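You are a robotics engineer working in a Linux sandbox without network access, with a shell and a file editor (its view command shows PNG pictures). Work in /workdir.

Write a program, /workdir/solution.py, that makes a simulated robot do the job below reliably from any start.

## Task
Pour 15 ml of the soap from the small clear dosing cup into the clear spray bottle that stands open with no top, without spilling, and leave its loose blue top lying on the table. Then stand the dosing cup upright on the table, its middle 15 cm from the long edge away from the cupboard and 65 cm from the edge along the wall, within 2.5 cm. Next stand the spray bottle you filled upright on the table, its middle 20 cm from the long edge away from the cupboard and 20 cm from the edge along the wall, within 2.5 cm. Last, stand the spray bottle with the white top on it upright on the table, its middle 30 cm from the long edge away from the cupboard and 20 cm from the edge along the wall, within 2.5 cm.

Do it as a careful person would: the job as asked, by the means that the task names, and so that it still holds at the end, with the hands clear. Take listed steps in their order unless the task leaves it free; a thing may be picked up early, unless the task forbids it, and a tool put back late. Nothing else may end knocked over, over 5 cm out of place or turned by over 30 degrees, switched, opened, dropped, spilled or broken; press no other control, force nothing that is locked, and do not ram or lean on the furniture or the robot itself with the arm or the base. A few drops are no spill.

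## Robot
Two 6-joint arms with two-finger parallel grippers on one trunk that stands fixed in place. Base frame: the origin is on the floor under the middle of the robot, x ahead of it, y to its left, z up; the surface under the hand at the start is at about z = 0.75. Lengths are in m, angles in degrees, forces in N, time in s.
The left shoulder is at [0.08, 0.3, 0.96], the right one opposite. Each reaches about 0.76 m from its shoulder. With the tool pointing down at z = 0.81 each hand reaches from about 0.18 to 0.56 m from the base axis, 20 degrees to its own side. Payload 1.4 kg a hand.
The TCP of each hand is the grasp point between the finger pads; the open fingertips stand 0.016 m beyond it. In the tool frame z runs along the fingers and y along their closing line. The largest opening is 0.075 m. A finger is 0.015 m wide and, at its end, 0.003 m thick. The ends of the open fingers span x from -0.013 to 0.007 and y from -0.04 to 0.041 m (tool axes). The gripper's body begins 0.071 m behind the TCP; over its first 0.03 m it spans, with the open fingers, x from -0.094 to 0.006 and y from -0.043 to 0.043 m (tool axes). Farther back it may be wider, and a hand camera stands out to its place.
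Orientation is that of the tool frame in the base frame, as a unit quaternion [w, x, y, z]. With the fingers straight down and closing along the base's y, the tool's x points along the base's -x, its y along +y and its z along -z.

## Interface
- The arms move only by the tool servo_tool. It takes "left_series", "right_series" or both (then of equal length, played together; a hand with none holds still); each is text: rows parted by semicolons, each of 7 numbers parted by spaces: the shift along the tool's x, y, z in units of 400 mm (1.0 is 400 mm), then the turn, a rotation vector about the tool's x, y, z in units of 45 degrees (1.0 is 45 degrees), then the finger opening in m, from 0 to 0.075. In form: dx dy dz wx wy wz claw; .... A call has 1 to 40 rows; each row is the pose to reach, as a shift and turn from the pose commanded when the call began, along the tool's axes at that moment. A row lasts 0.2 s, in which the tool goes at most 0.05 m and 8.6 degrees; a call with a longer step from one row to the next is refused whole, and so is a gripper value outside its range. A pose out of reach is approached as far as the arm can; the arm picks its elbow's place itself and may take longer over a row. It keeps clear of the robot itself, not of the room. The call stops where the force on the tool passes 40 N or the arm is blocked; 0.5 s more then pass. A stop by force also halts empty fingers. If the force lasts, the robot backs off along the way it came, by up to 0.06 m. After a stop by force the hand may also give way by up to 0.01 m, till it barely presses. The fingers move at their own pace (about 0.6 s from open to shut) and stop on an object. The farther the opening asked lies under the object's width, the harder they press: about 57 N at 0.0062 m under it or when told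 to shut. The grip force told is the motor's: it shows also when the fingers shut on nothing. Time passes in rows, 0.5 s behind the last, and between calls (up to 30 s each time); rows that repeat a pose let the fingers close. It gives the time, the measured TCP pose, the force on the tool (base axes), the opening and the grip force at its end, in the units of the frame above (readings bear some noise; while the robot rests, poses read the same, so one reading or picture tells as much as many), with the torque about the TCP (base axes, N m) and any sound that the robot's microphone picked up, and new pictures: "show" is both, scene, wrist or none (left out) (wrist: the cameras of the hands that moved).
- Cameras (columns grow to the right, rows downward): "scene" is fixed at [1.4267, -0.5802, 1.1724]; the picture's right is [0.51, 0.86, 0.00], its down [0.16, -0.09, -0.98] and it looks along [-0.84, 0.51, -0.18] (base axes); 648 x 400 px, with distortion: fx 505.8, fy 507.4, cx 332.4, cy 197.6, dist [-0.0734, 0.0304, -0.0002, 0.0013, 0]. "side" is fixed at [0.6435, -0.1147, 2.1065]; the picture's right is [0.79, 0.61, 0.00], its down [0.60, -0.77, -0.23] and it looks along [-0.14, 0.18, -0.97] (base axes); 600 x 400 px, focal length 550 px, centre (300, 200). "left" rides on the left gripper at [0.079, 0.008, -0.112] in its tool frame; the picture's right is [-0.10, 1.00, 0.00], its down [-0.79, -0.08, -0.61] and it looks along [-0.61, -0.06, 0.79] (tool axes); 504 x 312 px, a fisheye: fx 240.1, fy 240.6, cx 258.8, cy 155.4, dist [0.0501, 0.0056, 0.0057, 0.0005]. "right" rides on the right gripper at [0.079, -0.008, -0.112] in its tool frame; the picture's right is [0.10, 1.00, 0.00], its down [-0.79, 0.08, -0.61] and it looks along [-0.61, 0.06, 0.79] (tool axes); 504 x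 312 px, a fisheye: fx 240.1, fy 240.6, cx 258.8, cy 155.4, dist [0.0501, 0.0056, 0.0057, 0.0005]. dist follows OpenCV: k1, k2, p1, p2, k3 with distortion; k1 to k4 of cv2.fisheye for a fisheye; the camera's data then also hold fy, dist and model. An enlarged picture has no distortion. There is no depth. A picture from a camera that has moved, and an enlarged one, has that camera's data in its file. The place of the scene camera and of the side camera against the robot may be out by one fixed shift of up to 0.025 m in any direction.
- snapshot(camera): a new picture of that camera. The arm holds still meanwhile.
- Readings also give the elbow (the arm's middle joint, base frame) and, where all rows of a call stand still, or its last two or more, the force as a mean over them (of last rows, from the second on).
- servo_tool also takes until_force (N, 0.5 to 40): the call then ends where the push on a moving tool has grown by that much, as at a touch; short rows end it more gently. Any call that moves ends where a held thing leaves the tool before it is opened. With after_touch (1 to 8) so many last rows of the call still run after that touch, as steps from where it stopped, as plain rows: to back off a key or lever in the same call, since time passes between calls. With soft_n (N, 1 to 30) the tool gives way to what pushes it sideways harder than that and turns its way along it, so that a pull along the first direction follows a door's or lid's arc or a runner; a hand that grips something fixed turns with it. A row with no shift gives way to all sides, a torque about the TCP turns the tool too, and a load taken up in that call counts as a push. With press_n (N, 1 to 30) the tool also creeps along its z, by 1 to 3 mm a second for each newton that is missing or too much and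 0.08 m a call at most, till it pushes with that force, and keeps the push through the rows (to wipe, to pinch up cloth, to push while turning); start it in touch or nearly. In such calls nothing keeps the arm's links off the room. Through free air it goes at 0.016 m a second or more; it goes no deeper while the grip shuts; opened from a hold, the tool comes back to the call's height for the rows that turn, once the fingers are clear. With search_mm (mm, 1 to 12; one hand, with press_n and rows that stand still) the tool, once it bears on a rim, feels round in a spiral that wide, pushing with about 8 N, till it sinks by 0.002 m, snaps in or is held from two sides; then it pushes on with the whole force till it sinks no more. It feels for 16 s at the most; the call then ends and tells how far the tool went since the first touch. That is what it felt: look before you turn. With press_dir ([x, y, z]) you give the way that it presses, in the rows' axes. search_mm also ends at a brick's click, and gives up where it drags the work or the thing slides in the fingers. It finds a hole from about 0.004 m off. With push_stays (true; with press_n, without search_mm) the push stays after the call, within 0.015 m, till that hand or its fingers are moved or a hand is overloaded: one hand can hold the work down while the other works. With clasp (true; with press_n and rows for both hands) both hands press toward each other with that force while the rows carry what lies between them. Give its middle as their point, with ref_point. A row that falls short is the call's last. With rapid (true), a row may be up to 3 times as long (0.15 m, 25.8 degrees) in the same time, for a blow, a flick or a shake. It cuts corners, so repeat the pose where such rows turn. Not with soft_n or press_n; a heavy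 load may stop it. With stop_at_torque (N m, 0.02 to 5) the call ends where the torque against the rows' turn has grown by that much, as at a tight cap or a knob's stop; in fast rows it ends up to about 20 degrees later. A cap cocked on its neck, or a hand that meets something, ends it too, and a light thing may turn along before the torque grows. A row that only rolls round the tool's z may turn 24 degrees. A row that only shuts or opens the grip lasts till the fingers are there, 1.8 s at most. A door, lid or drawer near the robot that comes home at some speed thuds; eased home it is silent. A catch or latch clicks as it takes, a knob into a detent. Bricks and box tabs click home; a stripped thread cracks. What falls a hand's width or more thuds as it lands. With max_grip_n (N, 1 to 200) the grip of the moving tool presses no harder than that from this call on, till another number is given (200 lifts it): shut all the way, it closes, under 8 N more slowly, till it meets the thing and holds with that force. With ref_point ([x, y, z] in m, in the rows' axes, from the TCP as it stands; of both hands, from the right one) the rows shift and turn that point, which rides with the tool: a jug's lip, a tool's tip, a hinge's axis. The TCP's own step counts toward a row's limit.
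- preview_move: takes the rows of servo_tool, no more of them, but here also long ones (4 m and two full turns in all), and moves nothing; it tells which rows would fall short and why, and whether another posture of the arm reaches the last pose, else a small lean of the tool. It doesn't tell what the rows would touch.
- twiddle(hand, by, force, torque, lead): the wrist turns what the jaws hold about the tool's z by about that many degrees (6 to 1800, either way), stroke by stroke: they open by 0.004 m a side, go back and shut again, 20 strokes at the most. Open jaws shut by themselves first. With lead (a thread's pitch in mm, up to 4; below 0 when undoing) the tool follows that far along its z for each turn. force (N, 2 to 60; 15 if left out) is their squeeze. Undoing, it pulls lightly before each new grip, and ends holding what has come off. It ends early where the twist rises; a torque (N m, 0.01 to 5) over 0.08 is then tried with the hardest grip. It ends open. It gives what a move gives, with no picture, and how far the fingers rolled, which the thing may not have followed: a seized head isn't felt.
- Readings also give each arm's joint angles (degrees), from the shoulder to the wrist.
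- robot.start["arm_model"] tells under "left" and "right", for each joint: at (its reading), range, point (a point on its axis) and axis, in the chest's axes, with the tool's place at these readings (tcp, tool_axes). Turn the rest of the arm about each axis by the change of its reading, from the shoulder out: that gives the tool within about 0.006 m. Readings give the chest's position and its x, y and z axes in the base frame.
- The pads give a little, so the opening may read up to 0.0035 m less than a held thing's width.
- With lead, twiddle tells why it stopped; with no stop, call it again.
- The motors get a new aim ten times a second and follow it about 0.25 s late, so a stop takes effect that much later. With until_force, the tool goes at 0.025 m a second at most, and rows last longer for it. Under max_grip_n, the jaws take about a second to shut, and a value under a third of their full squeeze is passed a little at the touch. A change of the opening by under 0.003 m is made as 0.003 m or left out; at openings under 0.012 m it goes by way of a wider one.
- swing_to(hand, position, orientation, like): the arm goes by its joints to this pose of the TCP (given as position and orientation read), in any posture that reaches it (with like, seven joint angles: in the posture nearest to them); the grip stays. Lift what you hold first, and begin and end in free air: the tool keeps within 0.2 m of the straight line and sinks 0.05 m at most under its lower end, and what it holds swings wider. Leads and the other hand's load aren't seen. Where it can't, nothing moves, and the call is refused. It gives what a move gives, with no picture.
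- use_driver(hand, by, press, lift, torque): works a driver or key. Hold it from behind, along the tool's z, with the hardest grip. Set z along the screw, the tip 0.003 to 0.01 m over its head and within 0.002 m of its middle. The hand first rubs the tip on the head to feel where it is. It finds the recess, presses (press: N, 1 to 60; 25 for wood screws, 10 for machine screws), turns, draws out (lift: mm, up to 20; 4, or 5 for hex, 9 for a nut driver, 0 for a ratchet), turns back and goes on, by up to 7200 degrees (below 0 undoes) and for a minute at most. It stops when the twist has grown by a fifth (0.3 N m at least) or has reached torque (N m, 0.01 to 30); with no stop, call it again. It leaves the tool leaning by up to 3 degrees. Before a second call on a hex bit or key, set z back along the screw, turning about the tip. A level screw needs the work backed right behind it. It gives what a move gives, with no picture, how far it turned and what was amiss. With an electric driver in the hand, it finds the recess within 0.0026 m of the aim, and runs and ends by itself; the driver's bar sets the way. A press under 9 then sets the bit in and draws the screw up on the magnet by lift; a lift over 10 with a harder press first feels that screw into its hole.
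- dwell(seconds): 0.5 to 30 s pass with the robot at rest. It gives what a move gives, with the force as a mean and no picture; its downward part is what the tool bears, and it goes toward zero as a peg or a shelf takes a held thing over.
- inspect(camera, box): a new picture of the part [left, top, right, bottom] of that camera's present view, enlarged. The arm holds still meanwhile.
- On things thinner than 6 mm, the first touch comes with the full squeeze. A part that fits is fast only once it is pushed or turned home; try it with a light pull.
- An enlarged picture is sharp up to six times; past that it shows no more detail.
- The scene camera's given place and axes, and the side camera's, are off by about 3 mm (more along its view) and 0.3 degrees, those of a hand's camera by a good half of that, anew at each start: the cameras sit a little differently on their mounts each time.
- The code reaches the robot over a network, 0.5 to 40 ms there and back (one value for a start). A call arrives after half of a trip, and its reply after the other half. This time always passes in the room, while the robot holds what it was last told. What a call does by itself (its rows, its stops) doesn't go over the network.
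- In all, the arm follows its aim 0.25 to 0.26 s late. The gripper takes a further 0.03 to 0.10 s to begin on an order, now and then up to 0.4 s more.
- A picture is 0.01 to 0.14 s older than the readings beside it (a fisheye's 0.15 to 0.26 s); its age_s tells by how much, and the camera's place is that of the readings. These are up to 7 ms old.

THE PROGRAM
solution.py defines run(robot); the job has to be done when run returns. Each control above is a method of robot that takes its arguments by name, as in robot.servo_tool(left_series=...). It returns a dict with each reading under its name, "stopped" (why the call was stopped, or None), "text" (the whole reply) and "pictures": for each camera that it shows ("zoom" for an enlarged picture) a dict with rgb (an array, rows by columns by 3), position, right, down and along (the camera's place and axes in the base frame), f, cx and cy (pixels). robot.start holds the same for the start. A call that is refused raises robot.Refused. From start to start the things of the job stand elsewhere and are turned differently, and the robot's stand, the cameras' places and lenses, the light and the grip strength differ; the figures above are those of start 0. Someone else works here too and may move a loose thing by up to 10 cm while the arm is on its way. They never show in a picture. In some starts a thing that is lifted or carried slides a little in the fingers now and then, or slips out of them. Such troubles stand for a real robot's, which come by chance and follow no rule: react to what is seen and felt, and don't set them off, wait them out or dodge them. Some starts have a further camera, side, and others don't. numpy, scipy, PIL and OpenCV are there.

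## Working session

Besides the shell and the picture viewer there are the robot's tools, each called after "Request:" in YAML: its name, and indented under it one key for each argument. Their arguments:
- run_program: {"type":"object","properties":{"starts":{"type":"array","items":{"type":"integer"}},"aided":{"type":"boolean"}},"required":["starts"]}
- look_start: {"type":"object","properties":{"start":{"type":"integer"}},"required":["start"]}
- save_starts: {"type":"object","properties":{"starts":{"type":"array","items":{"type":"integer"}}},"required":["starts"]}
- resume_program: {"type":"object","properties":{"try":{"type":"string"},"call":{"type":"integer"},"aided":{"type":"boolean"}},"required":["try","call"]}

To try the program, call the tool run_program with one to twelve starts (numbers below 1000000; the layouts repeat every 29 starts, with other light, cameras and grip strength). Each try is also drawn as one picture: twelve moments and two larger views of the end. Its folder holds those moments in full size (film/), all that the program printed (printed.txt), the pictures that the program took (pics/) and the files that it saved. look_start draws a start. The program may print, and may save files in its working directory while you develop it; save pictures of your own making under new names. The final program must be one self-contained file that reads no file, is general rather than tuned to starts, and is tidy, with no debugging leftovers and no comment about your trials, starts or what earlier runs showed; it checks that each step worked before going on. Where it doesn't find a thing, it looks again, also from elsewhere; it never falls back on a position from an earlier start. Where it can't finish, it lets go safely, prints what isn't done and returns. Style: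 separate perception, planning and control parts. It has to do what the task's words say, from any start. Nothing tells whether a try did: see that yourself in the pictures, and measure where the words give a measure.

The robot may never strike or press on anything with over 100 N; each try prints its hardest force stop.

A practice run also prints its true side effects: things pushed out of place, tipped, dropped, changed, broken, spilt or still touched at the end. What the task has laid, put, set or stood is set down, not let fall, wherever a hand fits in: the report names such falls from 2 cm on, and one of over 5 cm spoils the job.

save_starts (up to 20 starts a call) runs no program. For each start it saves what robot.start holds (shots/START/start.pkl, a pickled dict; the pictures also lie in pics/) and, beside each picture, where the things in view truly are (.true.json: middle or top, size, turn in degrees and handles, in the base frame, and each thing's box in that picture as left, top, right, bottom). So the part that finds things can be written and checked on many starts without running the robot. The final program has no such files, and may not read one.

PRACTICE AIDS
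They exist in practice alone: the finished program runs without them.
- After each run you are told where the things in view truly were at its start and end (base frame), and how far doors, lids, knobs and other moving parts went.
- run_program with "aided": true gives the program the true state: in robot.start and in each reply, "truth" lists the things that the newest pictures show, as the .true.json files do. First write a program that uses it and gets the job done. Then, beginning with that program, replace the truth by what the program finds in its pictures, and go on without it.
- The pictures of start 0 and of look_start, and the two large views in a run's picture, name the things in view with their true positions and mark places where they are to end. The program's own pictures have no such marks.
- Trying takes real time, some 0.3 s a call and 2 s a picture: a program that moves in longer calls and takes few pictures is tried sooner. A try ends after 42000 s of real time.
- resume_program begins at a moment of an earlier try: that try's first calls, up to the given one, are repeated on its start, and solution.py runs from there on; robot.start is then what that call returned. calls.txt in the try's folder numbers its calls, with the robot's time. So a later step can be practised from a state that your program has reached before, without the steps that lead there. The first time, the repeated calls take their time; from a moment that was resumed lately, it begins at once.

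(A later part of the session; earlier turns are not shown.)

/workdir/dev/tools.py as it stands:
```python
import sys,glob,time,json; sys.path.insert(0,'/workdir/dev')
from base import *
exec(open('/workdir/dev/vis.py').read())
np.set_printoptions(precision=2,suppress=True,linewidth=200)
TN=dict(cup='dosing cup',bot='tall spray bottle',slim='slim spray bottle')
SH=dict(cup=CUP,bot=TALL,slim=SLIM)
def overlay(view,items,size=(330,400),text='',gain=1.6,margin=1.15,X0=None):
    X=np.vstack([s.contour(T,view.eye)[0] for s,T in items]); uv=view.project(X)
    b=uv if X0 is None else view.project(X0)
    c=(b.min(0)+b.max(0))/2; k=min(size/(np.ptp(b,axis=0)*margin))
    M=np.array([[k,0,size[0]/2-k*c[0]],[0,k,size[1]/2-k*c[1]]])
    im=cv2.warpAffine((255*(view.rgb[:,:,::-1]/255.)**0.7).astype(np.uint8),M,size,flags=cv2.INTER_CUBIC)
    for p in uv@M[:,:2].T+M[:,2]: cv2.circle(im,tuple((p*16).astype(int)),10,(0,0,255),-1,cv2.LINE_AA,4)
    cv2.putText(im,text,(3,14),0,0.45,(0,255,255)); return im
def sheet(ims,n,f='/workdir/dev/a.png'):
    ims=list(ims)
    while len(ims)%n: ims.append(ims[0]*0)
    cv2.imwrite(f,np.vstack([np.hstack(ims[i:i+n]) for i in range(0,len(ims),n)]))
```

```bash
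cd /workdir && ls -la . src dev runs && wc -l src/* && cat src/1_geometry.py
```

```text
.:
total 56
drwxr-xr-x  8 agent agent  4096 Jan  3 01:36 .
drwxr-xr-x 22 root  root   4096 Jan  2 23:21 ..
drwxr-xr-x  2 agent agent  4096 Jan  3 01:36 dev
drwxr-xr-x  2 agent agent  4096 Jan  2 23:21 pics
drwxr-xr-x 14 agent agent  4096 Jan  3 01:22 runs
drwxr-xr-x 42 agent agent  4096 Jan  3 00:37 shots
-rw-r--r--  1 agent agent 17014 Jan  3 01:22 solution.py
drwxr-xr-x  2 agent agent  4096 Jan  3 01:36 src
drwxr-xr-x  3 agent agent  4096 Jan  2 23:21 start0

dev:
total 66112
drwxr-xr-x 2 agent agent     4096 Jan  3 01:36 .
drwxr-xr-x 8 agent agent     4096 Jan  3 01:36 ..
-rw-r--r-- 1 agent agent  1567454 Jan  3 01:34 a.png
-rw-r--r-- 1 agent agent     5092 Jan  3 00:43 base.py
-rw-r--r-- 1 agent agent     1183 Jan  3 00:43 e1.py
-rw-r--r-- 1 agent agent     3391 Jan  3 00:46 e2.py
-rw-r--r-- 1 agent agent     1563 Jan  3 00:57 e3.py
-rw-r--r-- 1 agent agent     2422 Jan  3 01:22 e4.py
-rw-r--r-- 1 agent agent     2701 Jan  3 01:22 exp.py
-rw-r--r-- 1 agent agent 53006442 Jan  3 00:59 fits.pkl
-rw-r--r-- 1 agent agent      899 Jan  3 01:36 lib.py
-rw-r--r-- 1 agent agent  2495417 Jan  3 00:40 m_left.png
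-rw-r--r-- 1 agent agent  2472441 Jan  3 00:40 m_right.png
-rw-r--r-- 1 agent agent  4150024 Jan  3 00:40 m_scene.png
-rw-r--r-- 1 agent agent  3917684 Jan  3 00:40 m_side.png
-rw-r--r-- 1 agent agent     1443 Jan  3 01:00 t_cal.py
-rw-r--r-- 1 agent agent      959 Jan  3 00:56 t_edge.py
-rw-r--r-- 1 agent agent      777 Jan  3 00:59 t_fit.py
-rw-r--r-- 1 agent agent      896 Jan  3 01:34 t_post.py
-rw-r--r-- 1 agent agent      823 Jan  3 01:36 t_survey.py
-rw-r--r-- 1 agent agent     1085 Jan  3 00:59 tools.py
-rw-r--r-- 1 agent agent     6799 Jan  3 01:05 vis.py

runs:
total 56
drwxr-xr-x 14 agent agent 4096 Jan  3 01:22 .
drwxr-xr-x  8 agent agent 4096 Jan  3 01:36 ..
drwxr-xr-x  4 agent agent 4096 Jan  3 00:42 003_start1
drwxr-xr-x  4 agent agent 4096 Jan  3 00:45 004_start1
drwxr-xr-x  4 agent agent 4096 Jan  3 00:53 005_start16
drwxr-xr-x  4 agent agent 4096 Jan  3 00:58 006_start12
drwxr-xr-x  4 agent agent 4096 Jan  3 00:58 006_start24
drwxr-xr-x  4 agent agent 4096 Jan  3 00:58 006_start3
drwxr-xr-x  4 agent agent 4096 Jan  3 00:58 006_start35
drwxr-xr-x  4 agent agent 4096 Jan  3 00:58 006_start4
drwxr-xr-x  4 agent agent 4096 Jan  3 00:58 006_start8
drwxr-xr-x  4 agent agent 4096 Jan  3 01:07 007_start24
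drwxr-xr-x  4 agent agent 4096 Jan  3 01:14 008_start24
drwxr-xr-x  4 agent agent 4096 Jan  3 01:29 009_start24

src:
total 24
drwxr-xr-x 2 agent agent  4096 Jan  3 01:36 .
drwxr-xr-x 8 agent agent  4096 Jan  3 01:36 ..
-rw-r--r-- 1 agent agent  3062 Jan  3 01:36 1_geometry.py
-rw-r--r-- 1 agent agent 11955 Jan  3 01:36 2_perception.py
  102 src/1_geometry.py
  234 src/2_perception.py
  336 total
"""Dose 15 ml of soap into the open spray bottle, then stand the cup and both bottles at their places.

Things are found by fitting their outlines to enlarged pictures. All places are given in the room
frame, which is the base frame as the fixed cameras see it; each arm learns from the pictures how its
readings relate to that frame. Lengths are in m, angles in radians and amounts in ml.
"""
import itertools
from collections import namedtuple

import cv2
import numpy as np
from scipy.spatial.distance import cdist
from scipy.spatial.transform import Rotation

DEG = np.pi / 180
UP = np.array([0.0, 0.0, 1.0])
TABLE_Z = 0.75


class Trouble(Exception):
    """A step did not work out, but may be tried again."""


# ---------------------------------------------------------------------------------------------------
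# Geometry: poses are 4 x 4 matrices, alone or in stacks
# ---------------------------------------------------------------------------------------------------

def norm(v):
    return np.linalg.norm(v, axis=-1)


def unit(v):
    return v / (norm(v)[..., None] + 1e-12)


def rot(vector):
    return Rotation.from_rotvec(vector).as_matrix()


def rotvec(R):
    return Rotation.from_matrix(R).as_rotvec()


def pose(place, R=np.eye(3)):
    T = np.zeros(np.broadcast_shapes(np.shape(place)[:-1], R.shape[:-2]) + (4, 4))
    T[..., :3, :3], T[..., :3, 3], T[..., 3, 3] = R, place, 1
    return T


def inv(T):
    return np.linalg.inv(T)


def apply(T, X):
    """Carry one point or an array of points by each pose."""
    X = np.asarray(X, float)
    moved = X @ np.swapaxes(T[..., :3, :3], -1, -2)
    return moved + (T[..., :3, 3] if X.ndim == 1 else T[..., None, :3, 3])


def turn_about(point, vector):
    R = rot(vector)
    return pose(point - R @ point, R)


def angle_about(axis, a, b):
    return np.arctan2(np.cross(a, b) @ axis, (a * b).sum(-1) - (a @ axis) * (b @ axis))


def direction(heading):
    return np.array([np.cos(heading), np.sin(heading), 0.0])


def heading_of(v):
    return np.arctan2(v[1], v[0])


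def tilt_of(T):
    return np.arccos(np.clip(T[2, 2], -1, 1))


def align(A, B):
    """The motion with the least turn that lays a round thing's foot and axis at A onto those at B."""
    a, b = A[:3, 2], B[:3, 2]
    turn = unit(np.cross(a, b)) * np.arccos(np.clip(a @ b, -1, 1))
    return pose(B[:3, 3] - A[:3, 3]) @ turn_about(A[:3, 3], turn)


def between(A, B, step, turn, eased=False):
    """Poses on the straight way from A (left out) to B, no further apart than step and turn."""
    shift, vector = B[:3, 3] - A[:3, 3], rotvec(B[:3, :3] @ A[:3, :3].T)
    count = max(norm(shift) / step, norm(vector) / turn, 1e-6) * (np.pi / 2 if eased else 1)
    share = np.linspace(0, 1, int(np.ceil(count)) + 1)[1:, None]
    if eased:
        share = (1 - np.cos(np.pi * share)) / 2
    return pose(A[:3, 3] + share * shift, rot(share * vector) @ A[:3, :3])


def through(waypoints, step, turn, eased=False):
    return np.concatenate([between(A, B, step, turn, eased) for A, B in zip(waypoints, waypoints[1:])])
```

```bash
cd /workdir && cat src/2_perception.py
```

```text
# ---------------------------------------------------------------------------------------------------
# Perception
# ---------------------------------------------------------------------------------------------------

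def revolve(profile):
    """Circles of 60 points about the z axis, one for each (radius, height)."""
    r, z = np.transpose(profile)[:, :, None]
    a = np.linspace(0, 2 * np.pi, 60, endpoint=False)
    return np.stack([r * np.cos(a), r * np.sin(a), z + 0 * a], -1)


def arc(r, z, wide, high, start, stop):
    a = np.linspace(start, stop, 7) * DEG
    return list(zip(r + wide * np.cos(a), z + high * np.sin(a)))


class Shape:
    """A round thing, given in mm: its outline, the circles that show as edges, and where it is held."""

    def __init__(self, name, outline, rings, grip_height, grip_force):
        self.name, self.grip_height, self.grip_force = name, grip_height / 1000, grip_force
        self.outline, self.rings = np.array(outline) / 1000, np.array(rings) / 1000
        self.radius, self.height = self.outline.max(0)
        self.middle = UP * self.height / 2
        self.width = 2 * self.radius_at(self.grip_height)
        points, normals = [], []
        for a, b in zip(self.outline, self.outline[1:]):
            count = int(norm(b - a) / 0.002)
            for t in np.linspace(0, 1, count + 1) if count > 1 else [0.5]:
                points.append(a + t * (b - a))
                normals.append(unit(b - a)[::-1] * [1, -1])
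        self.surface = np.concatenate([revolve(points), revolve(normals)], -1)

    def radius_at(self, z):
        return np.interp(z, self.outline[1:, 1], self.outline[1:, 0], 0, 0)

    def hull(self, T, margin):
        """Points round the thing at T, a margin away from it."""
        r = self.radius + margin
        return apply(T, revolve([(r, -margin), (r, self.height + margin)])[:, ::5].reshape(-1, 3))

    def contour(self, T, eye):
        """Points on the edges that the thing at T shows to the eye, and the edges' normals."""
        eye = apply(inv(T), eye)
        surface = self.surface
        facing = (surface[..., 3:] * (eye - surface[..., :3])).sum(-1)
        parts = []
        for a, b, fa, fb in ((surface[:-1], surface[1:], facing[:-1], facing[1:]),
                             (surface, np.roll(surface, 1, 1), facing, np.roll(facing, 1, 1))):
            i = fa * fb < 0
            parts.append(a[i] + (b[i] - a[i]) * (fa[i] / (fa[i] - fb[i]))[:, None])
        edge = np.vstack(parts)
        ahead = edge[:, None, :3] + unit(eye - edge[:, None, :3]) * np.arange(0.004, 0.06, 0.004)[:, None]
        depth = self.radius_at(ahead[..., 2]) - norm(ahead[..., :2])
        parts = [edge[depth.max(1) < 0.0005]]
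        for (r, _), ring in zip(self.rings, revolve(self.rings)):
            ring = ring[::2 if r < 0.012 else 1]
            parts.append(np.hstack([ring, np.cross(np.cross(UP, ring), ring - eye)]))
        edge = np.vstack(parts)
        return apply(T, edge[:, :3]), unit(edge[:, 3:]) @ T[:3, :3].T


CUP = Shape('dosing cup', [(0, 0), (19.3, 0), (24.7, 48)], [(24.6, 48)], grip_height=31, grip_force=12)
OPEN_BOTTLE = Shape('open spray bottle',
                    [(0, 0), *arc(16.5, 3.6, 3.6, 3.6, -90, 0), *arc(10.1, 81, 10, 9.7, 0, 90), (10.1, 105.5)],
                    [(9.8, 105.5), (7.5, 105.5), (16.6, 1.1), (10.2, 91.3)], grip_height=58, grip_force=12)
CAPPED_BOTTLE = Shape('spray bottle with the white top',
                      [(0, 0), *arc(13.1, 3.6, 3.6, 3.6, -90, 0), *arc(9.9, 66, 6.8, 9.3, 0, 70),
                       (12, 75), (12, 93), (10.3, 94), (10.1, 117.3)],
                      [(10.1, 117.3)], grip_height=50, grip_force=14)
SHAPES = (CUP, OPEN_BOTTLE, CAPPED_BOTTLE)

Fit = namedtuple('Fit', 'pose score view')


def camera_pose(picture):
    axes = np.column_stack([picture[k] for k in ('right', 'down', 'along')])
    return pose(picture['position'], rot(rotvec(axes)))


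class View:
    """An undistorted picture together with its camera's pose in the room."""

    def __init__(self, picture, T):
        self.rgb = picture['rgb'].astype(np.float32)
        self.f, self.centre = picture['f'], np.array([picture['cx'], picture['cy']])
        self.eye, self.axes = T[:3, 3], T[:3, :3]
        self.fields = {}

    def project(self, X):
        d = (X - self.eye) @ self.axes
        return self.centre + self.f * d[..., :2] / np.maximum(d[..., 2:], 1e-3)

    def on_table(self, pixels):
        """Where the rays through these pixels meet the table's plane."""
        rays = np.column_stack([(pixels - self.centre) / self.f, np.ones(len(pixels))]) @ self.axes.T
        return self.eye + rays * (TABLE_Z - self.eye[2]) / np.minimum(rays[:, 2:], -1e-3)

    def shows(self, X):
        pixels = self.project(X)
        return ((pixels > 1) & (pixels < np.array(self.rgb.shape[1::-1]) - 2)).all(-1)

    def pixel_size(self, point):
        return max((point - self.eye) @ self.axes[:, 2] / self.f, 1e-4)

    def sample(self, image, X):
        return cv2.remap(image, self.project(X).astype(np.float32), None, cv2.INTER_LINEAR)

    def tint(self, weights):
        """A mix of the colour channels that does not depend on the brightness."""
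        rgb = cv2.GaussianBlur(self.rgb, (0, 0), 1)
        return rgb @ np.float32(weights) / (rgb.sum(2) + 10)

    def edges(self, point):
        """Sharp edges as vectors of doubled angle, up to 1 long, at a scale that suits the point."""
        sigma = round(2 * max(1.0, 0.0003 / self.pixel_size(point))) / 2
        if sigma not in self.fields:
            image = cv2.GaussianBlur(np.sqrt(self.rgb + 8), (0, 0), 0.9 * sigma)
            gx, gy = cv2.Sobel(image, -1, 1, 0), cv2.Sobel(image, -1, 0, 1)
            field = np.dstack([(gx * gx - gy * gy).sum(2), 2 * (gx * gy).sum(2)])
            size = np.sqrt(norm(field)) + 1e-4
            around = cv2.GaussianBlur(size, (0, 0), 4 * sigma)
            strength = np.tanh(np.maximum(size - 0.8 * around, 0) / (around + 1.5 * np.percentile(size, 40)))
            self.fields[sigma] = (field * (strength / size ** 2)[..., None]).astype(np.float32)
        return self.fields[sigma]

    def edge_directions(self, X, N):
        t = unit(self.project(X + 1e-3 * np.cross(N, X - self.eye)) - self.project(X))
        return np.stack([t[:, 1] ** 2 - t[:, 0] ** 2, -2 * t[:, 0] * t[:, 1]], -1)

    def edge_match(self, X, N, offsets):
        """How well the picture shows each edge point, at each offset along its normal."""
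        field = self.sample(self.edges(X.mean(0)), X[:, None] + N[:, None] * offsets[:, None])
        cosine = (unit(field) * self.edge_directions(X, N)[:, None]).sum(2)
        return norm(field) * np.maximum(cosine, 0) ** 4


def scan(view, shape, T, shifts, blur):
    """How well the thing's edges match the picture at each shift from T."""
    middle = apply(T, shape.middle)
    X, N = (a[::2] for a in shape.contour(T, view.eye))
    field = cv2.GaussianBlur(view.edges(middle), (0, 0), max(blur / view.pixel_size(middle), 0.3))
    seen = view.sample(field, X + shifts.reshape(-1, 1, 3))
    return np.einsum('spk,pk->s', seen, view.edge_directions(X, N)).reshape(shifts.shape[:-1]) / len(X)


def peaks(score, size):
    return zip(*np.nonzero((score == cv2.dilate(score, np.ones((size, size)))) & (score > 0)))


def refine(view, shape, T, axis, lean):
    """Draw the pose onto the nearest edges; the thing's axis is expected within lean of the one given."""
    for width in np.repeat([0.0022, 0.0015, 0.001, 0.0007, 0.0005, 0.0004], 2):
        middle = apply(T, shape.middle)
        width = max(width, view.pixel_size(middle))
        offsets = np.linspace(-2.5, 2.5, 31) * width
        X, N = shape.contour(T, view.eye)
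        likely = view.edge_match(X, N, offsets) ** 3 * np.exp(-0.5 * (offsets / width) ** 2) + 1e-9
        support = likely.max(1) ** (1 / 3)
        weight = (support / (4 * width)) ** 2
        A = np.hstack([N, np.cross(X - middle, N)])
        stiffness = A.T @ (A * weight[:, None]) + np.diag([0.03 ** -2] * 3 + [lean ** -2] * 3)
        pull = 1.3 * A.T @ (weight * (likely @ offsets) / likely.sum(1))
        step = np.linalg.solve(stiffness, pull + np.r_[0, 0, 0, np.cross(T[:3, 2], axis) / lean ** 2])
        T = pose(step[:3]) @ turn_about(middle, step[3:]) @ T
    return Fit(T, np.minimum(support / 0.4, 1).mean(), view)


def fit(view, shape, expected, reach, lean):
    """The thing's best pose near the expected one; the score is the share of its edges that show."""
    middle = apply(expected, shape.middle)
    ray, layer = unit(middle - view.eye), 0.05 * norm(middle - view.eye)
    across = unit(np.cross(ray, view.axes[:, 1]))
    span = np.arange(-reach, reach + 1e-6, 0.0015)
    shifts = span[:, None, None] * across + span[:, None] * np.cross(ray, across)
    layers = round(reach / layer)
    starts = []
    for roll in (-1.5 * lean, 0, 1.5 * lean) if lean > DEG else (0,):
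        for depth in np.arange(-layers, layers + 1) * layer:
            T = pose(ray * depth) @ turn_about(middle, ray * roll) @ expected
            score = scan(view, shape, T, shifts, 0.0008)
            starts += [(score[i], pose(shifts[i]) @ T) for i in peaks(score, 5)]
    starts.sort(key=lambda start: -start[0])
    poses = [expected] + [T for _, T in starts[:6]]
    return max((refine(view, shape, T, expected[:3, 2], lean) for T in poses), key=lambda f: f.score)


def likely_places(view, shape):
    """Places on the table where the picture may show the thing standing, the likeliest first."""
    cell, step = 32, 0.003
    x, y = np.meshgrid(0.18 + step * np.arange(8 * cell), -0.55 + step * np.arange(11 * cell), indexing='ij')
    places = np.dstack([x, y, np.full_like(x, TABLE_Z)])
    score = np.zeros(x.shape)
    for i, j in itertools.product(range(0, x.shape[0], cell), range(0, x.shape[1], cell)):
        part = places[i:i + cell, j:j + cell]
        if view.shows(part + shape.middle).any():
            centre = part.mean((0, 1))
            score[i:i + cell, j:j + cell] = scan(view, shape, pose(centre), part - centre, 0.001)
    return [places[i] for i in sorted(peaks(score, 15), key=lambda i: -score[i])[:5]]


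def find_table(view, places):
    """The table's corner at the wall (x runs along the wall, away from the long edge), or None.

    The wood's tint is taken round the given places. Also tells how much of each edge was seen.
    """
    tint = view.tint([1, 0, -1])
    near = np.vstack([revolve([(0.07, 0), (0.1, 0)]).reshape(-1, 3) + place for place in places])
    limit = (np.median(view.sample(tint, near[view.shows(near)][None])) + 2 * np.percentile(tint, 35)) / 3
    wood = np.clip((tint - min(limit, 0.04)) / 0.03, -1, 1)
    xs, ys = np.arange(0.1, 0.9, 0.004), np.arange(-0.5, 0.75, 0.004)
    grid = np.dstack([*np.meshgrid(xs, ys, indexing='ij'), np.full((len(xs), len(ys)), TABLE_Z)])
    best, table = 0, None
    for yaw in np.arange(-20, 20.1, 0.5) * DEG:
        R = rot(UP * yaw)
        covered = view.sample(wood, grid @ R.T)[::-1].cumsum(0)[::-1].cumsum(1)
        if covered.max() > best:
            best, table = covered.max(), pose(R @ grid[np.unravel_index(covered.argmax(), covered.shape)], R)
    return None if table is None else snap_to_edges(view, table)


def snap_to_edges(view, table):
    """Lay the table's two edges onto the straight edges in the picture."""
    offsets = np.arange(-0.025, 0.025, 0.0005)
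    lengths = np.arange(0.05, 0.8, 0.005)[:, None]
    options = []
    for yaw in np.arange(-3, 3.1, 0.2) * DEG:
        T = turn_about(apply(table, [0.3, -0.4, 0]), UP * yaw) @ table
        seen = np.array([0.005 * view.edge_match(apply(T, lengths * along), lengths * 0 + normal, offsets).sum(0)
                         for along, normal in (([0, -1, 0], T[:3, 0]), ([1, 0, 0], T[:3, 1]))])
        options.append((T @ pose([*offsets[seen.argmax(1)], 0]), seen.max(1)))
    return max(options, key=lambda option: option[1].sum())
```

```bash
cd /workdir && cat dev/lib.py dev/t_survey.py dev/base.py dev/exp.py
```

```text
import sys,glob,time,json,pickle
for _f in sorted(glob.glob('/workdir/src/*.py')): exec(compile(open(_f).read(),_f,'exec'))
np.set_printoptions(precision=2,suppress=True,linewidth=200)
TN={CUP:'dosing cup',OPEN_BOTTLE:'tall spray bottle',CAPPED_BOTTLE:'slim spray bottle'}
_s=open('/workdir/dev/tools.py').read(); exec(_s[_s.index('def overlay'):])
def shot(i):
    s=pickle.load(open(f'/workdir/shots/{i}/start.pkl','rb')); T={}
    for f in glob.glob(f'/workdir/shots/{i}/pics/*.true.json'):
        for t in json.load(open(f))['things']: T[t['name']]=t
    return s,T
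def plain_view(p):
    p=dict(p)
    if 'dist' in p:
        K=np.array([[p['f'],0,p['cx']],[0,p['fy'],p['cy']],[0,0,1]]); K2=K.copy(); K2[1,1]=p['f']
        m=cv2.initUndistortRectifyMap(K,p['dist'],None,K2,p['rgb'].shape[1::-1],cv2.CV_32FC1); p['rgb']=cv2.remap(p['rgb'],*m,cv2.INTER_CUBIC)
    return View(p,camera_pose(p))
from lib import *
for i in range(40):
    s,T=shot(i); line='%2d'%i; t0=time.time()
    for cam in ('scene','side'):
        v=plain_view(s['pictures'][cam]); ranks=[]; offs=[]; pl=[]
        for sh in SHAPES:
            c=np.array(T[TN[sh]]['centre']); P=likely_places(v,sh); d=[norm(p[:2]-c[:2]) for p in P]
            k=int(np.argmin(d)); ranks.append(k if d[k]<0.05 else 9)
            if d[k]<0.05: offs.append(P[k][:2]-c[:2]); pl.append(P[k])
        off=np.median(offs,0); tb,seen=find_table(v,pl); tt=np.array(T['table top']['top'][:2])+[-0.47,0.625]
        e=[(apply(tb,[a,-b,0])[:2]-off-tt-[a,-b])*1e3 for a,b in((.15,.65),(.3,.2))]
        line+=' | %s off %4.0f %4.0f goal err %3.0f %3.0f %3.0f %3.0f seen %.2f %.2f'%(''.join(map(str,ranks)),*off*1e3,*e[0],*e[1],*seen)
    print(line)
print(time.time()-t0)
import numpy as np, cv2, pickle
from scipy.spatial.transform import Rotation
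UP = np.array([0., 0., 1.])
def unit(v): return v / np.linalg.norm(v, axis=-1, keepdims=True)
def rot(v): return cv2.Rodrigues(np.asarray(v, float))[0]
def rotvec(R): return Rotation.from_matrix(R).as_rotvec()
def pose(R=None, p=(0, 0, 0)):
    T = np.eye(4)
    if R is not None: T[:3, :3] = R
    T[:3, 3] = p
    return T
def inv(T): return pose(T[:3, :3].T, -T[:3, :3].T @ T[:3, 3])
def apply(T, X): return np.asarray(X) @ T[:3, :3].T + T[:3, 3]
def turn_about(point, v):
    R = rot(v); return pose(R, point - R @ point)
def angle_about(axis, a, b):
    return np.arctan2(axis @ np.cross(a, b), a @ b - (axis @ a) * (axis @ b))
def tool_axes(heading, pitch):
    h = np.array([np.cos(heading), np.sin(heading), 0]); z = h * np.cos(pitch) - UP * np.sin(pitch)
    y = np.cross(UP, h)
    return np.column_stack([np.cross(y, z), y, z])
J=[0,1,3,4,5,6]
class Kin:
    def __init__(s, start, side):
        m = start['arm_model'][side]
        chest = pose(np.array(start['chest axes']).T, start['chest position'])
        s.at = np.radians(m['at'])[J]; s.range = np.radians(m['range'])[J]
        s.points = apply(chest, np.array(m['point'])[J]); s.axes = unit(np.array(m['axis'])[J] @ chest[:3,:3].T)
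        s.tool = chest @ pose(Rotation.from_matrix(np.array(m['tool_axes']).T).as_matrix(), m['tcp'])
        s.wrist = s.points[5] + s.axes[5] * ((s.points[4] - s.points[5]) @ s.axes[5])
    def links(s, q):
        T = np.eye(4); out = []
        for p, a, d in zip(s.points, s.axes, q - s.at):
            T = T @ turn_about(p, a * d); out.append(T)
        return out
    def fk(s, q): return s.links(q)[-1] @ s.tool
    def ik(s, T):
        P, A = s.points, s.axes; n = A[1]
        M = T @ inv(s.tool)
        d0 = angle_about(A[0], s.wrist - P[0], apply(M, s.wrist) - P[0])
        M = turn_about(P[0], -d0 * A[0]) @ M
        z = M[:3, :3] @ A[5]
        sg = np.sign(n @ np.cross(A[4], A[5]))
        d4 = sg * (np.arcsin(np.clip(n @ z, -1, 1)) - np.arcsin(n @ A[5]))
        R4 = rot(A[4] * d4)
        pitch = angle_about(n, R4 @ A[5], z)
        Rp = rot(n * pitch)
        d5 = angle_about(A[5], A[4], (Rp @ R4).T @ M[:3, :3] @ A[4])
        reach = apply(M, s.wrist) - Rp @ (s.wrist - P[3]) - P[1]
        upper, fore = P[2] - P[1], P[3] - P[2]
        c = (reach @ reach - upper @ upper - fore @ fore) / (2 * np.linalg.norm(upper) * np.linalg.norm(fore))
        if abs(c) > 1: return None
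        d2 = np.arccos(c) - angle_about(n, upper, fore)
        d1 = angle_about(n, upper + rot(n * d2) @ fore, reach)
        return s.at + np.array([d0, d1, d2, pitch - d1 - d2, d4, d5])
def read_pose(r, side):
    w, x, y, z = r[side + '_orientation']
    return pose(Rotation.from_quat([x, y, z, w]).as_matrix(), r[side + '_position'])
def between(A, B, step=0.02, turn=5):
    v = rotvec(B[:3, :3] @ A[:3, :3].T); d = B[:3, 3] - A[:3, 3]
    n = int(max(1, np.ceil(np.linalg.norm(d) / step), np.ceil(np.degrees(np.linalg.norm(v)) / turn)))
    return [pose(rot(v * k / n) @ A[:3, :3], A[:3, 3] + d * k / n) for k in range(1, n + 1)]
class Arm:
    def __init__(s, robot, side):
        s.robot, s.side = robot, side; s.r = robot.start
        s.kin = Kin(robot.start, side); s.cmd = read_pose(robot.start, side); s.w = 0.075; s.log = []
    @property
    def T(s): return read_pose(s.r, s.side)
    @property
    def q(s): return np.radians(s.r[s.side + '_joint angles'])[J]
    def play(s, poses, **kw):
        for i in range(0, len(poses), 40):
            rows = []
            for T in poses[i:i + 40]:
                D = inv(s.cmd) @ T
                rows.append(' '.join('%.6f' % x for x in [*(D[:3, 3] / .4), *(rotvec(D[:3, :3]) / (np.pi / 4)), s.w]))
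            s.r = s.robot.servo_tool(**{s.side + '_series': '; '.join(rows)}, **kw)
            s.cmd = T
            s.log.append((T, {k: v for k, v in s.r.items() if k != 'pictures'}))
            if s.r['stopped']: print('STOP', s.r['stopped']); break
        return s.r
    def to(s, T, step=0.02, turn=5, hold=0, **kw): return s.play(between(s.cmd, T, step, turn) + [T] * hold, **kw)
def proj(p, X):
    d = np.asarray(X) - p['position']; z = d @ p['along']; x = d @ p['right'] / z; y = d @ p['down'] / z
    if p.get('model') == 'radial':
        k = p['dist']; r = x * x + y * y; s = 1 + k[0] * r + k[1] * r * r + k[4] * r ** 3
        x, y = x * s + 2 * k[2] * x * y + k[3] * (r + 2 * x * x), y * s + k[2] * (r + 2 * y * y) + 2 * k[3] * x * y
    if p.get('model') == 'fisheye':
        k = p['dist']; r = np.hypot(x, y) + 1e-12; t = np.arctan(r); s = t * (1 + k[0] * t**2 + k[1] * t**4 + k[2] * t**6 + k[3] * t**8) / r
        x, y = x * s, y * s
    return np.stack([p['cx'] + p['f'] * x, p['cy'] + p.get('fy', p['f']) * y], -1)
def zoom_at(robot, cam, p, X, half):
    u, v = proj(p, X); h = max(33, half * p['f'] / np.linalg.norm(np.asarray(X) - p['position'])); H, W = p['rgb'].shape[:2]
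    box = [int(max(0, u - h)), int(max(0, v - h)), int(min(W, u + h)), int(min(H, v + h))]
    return robot.inspect(camera=cam, box=box)
class Rig:
    def __init__(s, robot):
        np.set_printoptions(precision=1,suppress=True,linewidth=200)
        s.robot=robot; s.arms={k:Arm(robot,k) for k in('left','right')}; s.P=P=dict(robot.start['pictures']); s.out=[]
        s.truth={t['name']:t for t in robot.start['truth']}
        s.mounts={k:inv(read_pose(robot.start,k))@pose(np.column_stack([P[k][j] for j in('right','down','along')]),P[k]['position']) for k in s.arms}
        for a in s.arms.values(): d=np.radians([.17,.72,.28,.55,.25,.33]); a.lag={1:d.copy(),-1:-d}
    def look(s,tag,cam,X,half):
        p=dict(s.P[cam])
        if cam in s.mounts:
            C=s.arms[cam].T@s.mounts[cam]; p.update(right=C[:3,0],down=C[:3,1],along=C[:3,2],position=C[:3,3])
        r=zoom_at(s.robot,cam,p,X,half)
        tr={t['name']:t for t in r['truth']}; s.truth.update(tr)
        s.out.append(dict(tag=tag,cam=cam,pic=r['pictures']['zoom'],truth=tr,T=s.arms['right'].T,TL=s.arms['left'].T)); return View(r['pictures']['zoom'])
    def c(s,n): return np.array(s.truth[n]['centre'])
def glide(a,path,**kw):
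    q0=q=a.kin.ik(a.T); cmds=[]; extra=np.zeros(6); ref=q0.copy(); sg=np.zeros(6)
    for T in path:
        q=a.kin.ik(T); d=q-ref; mv=np.abs(d)>np.radians(0.1)
        sg=np.where(mv,np.sign(d),sg); ref=np.where(mv,q,ref)
        extra=np.where(sg>0,a.lag[1],np.where(sg<0,a.lag[-1],(a.lag[1]+a.lag[-1])/2))
        cmds.append(a.kin.fk(q+extra))
    a.play(cmds,**kw)
    qn=a.kin.ik(a.T)
    for j in range(6):
        if sg[j]: a.lag[int(sg[j])][j]+=0.4*np.clip(q[j]-qn[j],-.006,.006)
    return (a.T[:3,3]-path[-1][:3,3])*1e3, np.degrees(qn-q)
def go(a,G,step=0.02,turn=5,n=1,tol=1.0):
    for i in range(n):
        e=glide(a,between(a.T,G,step,turn))
        if np.linalg.norm(e[0])<tol: break
    return e
def grab_cup(g,pitch=40,z=0.030,force=12):
    a=g.arms['right']; cup=g.c('dosing cup')
    h=np.arctan2(cup[1]+0.3,cup[0]-0.06); R=tool_axes(h,np.radians(pitch)); hv=np.array([np.cos(h),np.sin(h),0])
    go(a,pose(R,cup-0.06*hv+[0,0,0.05]))
    C=fit(g.look('pre','right',cup,0.07),CUP,pose(None,cup-CUP.middle),0.03,0.07)[0]
    go(a,pose(R,C[:3,3]+[0,0,z]),n=2)
    C=fit(g.look('at','right',cup,0.06),CUP,C,0.015,0.05)[0]
    go(a,pose(R,apply(C,[0,0,z])),n=2)
    a.w=0.0; a.play([a.cmd]*6,max_grip_n=force)
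    H=inv(a.T)@C
    go(a,pose(R,cup+[0,0,0.12]))
    C,sc,_=fit(g.look('lift','right',a.T[:3,3],0.05),CUP,a.T@H,0.01,0.05)
    H=inv(a.T)@C; zc=H[:3,2]; x=unit(np.cross([0,1,0],zc)); H[:3,:3]=np.column_stack([x,np.cross(zc,x),zc])
    print('in hand',apply(H,CUP.middle)*1e3,np.degrees(np.arctan2(-zc[2],-zc[0])),np.degrees(zc[1]),sc,a.r['right_gripper_width'],a.r['right_finger_force'])
    return H
```

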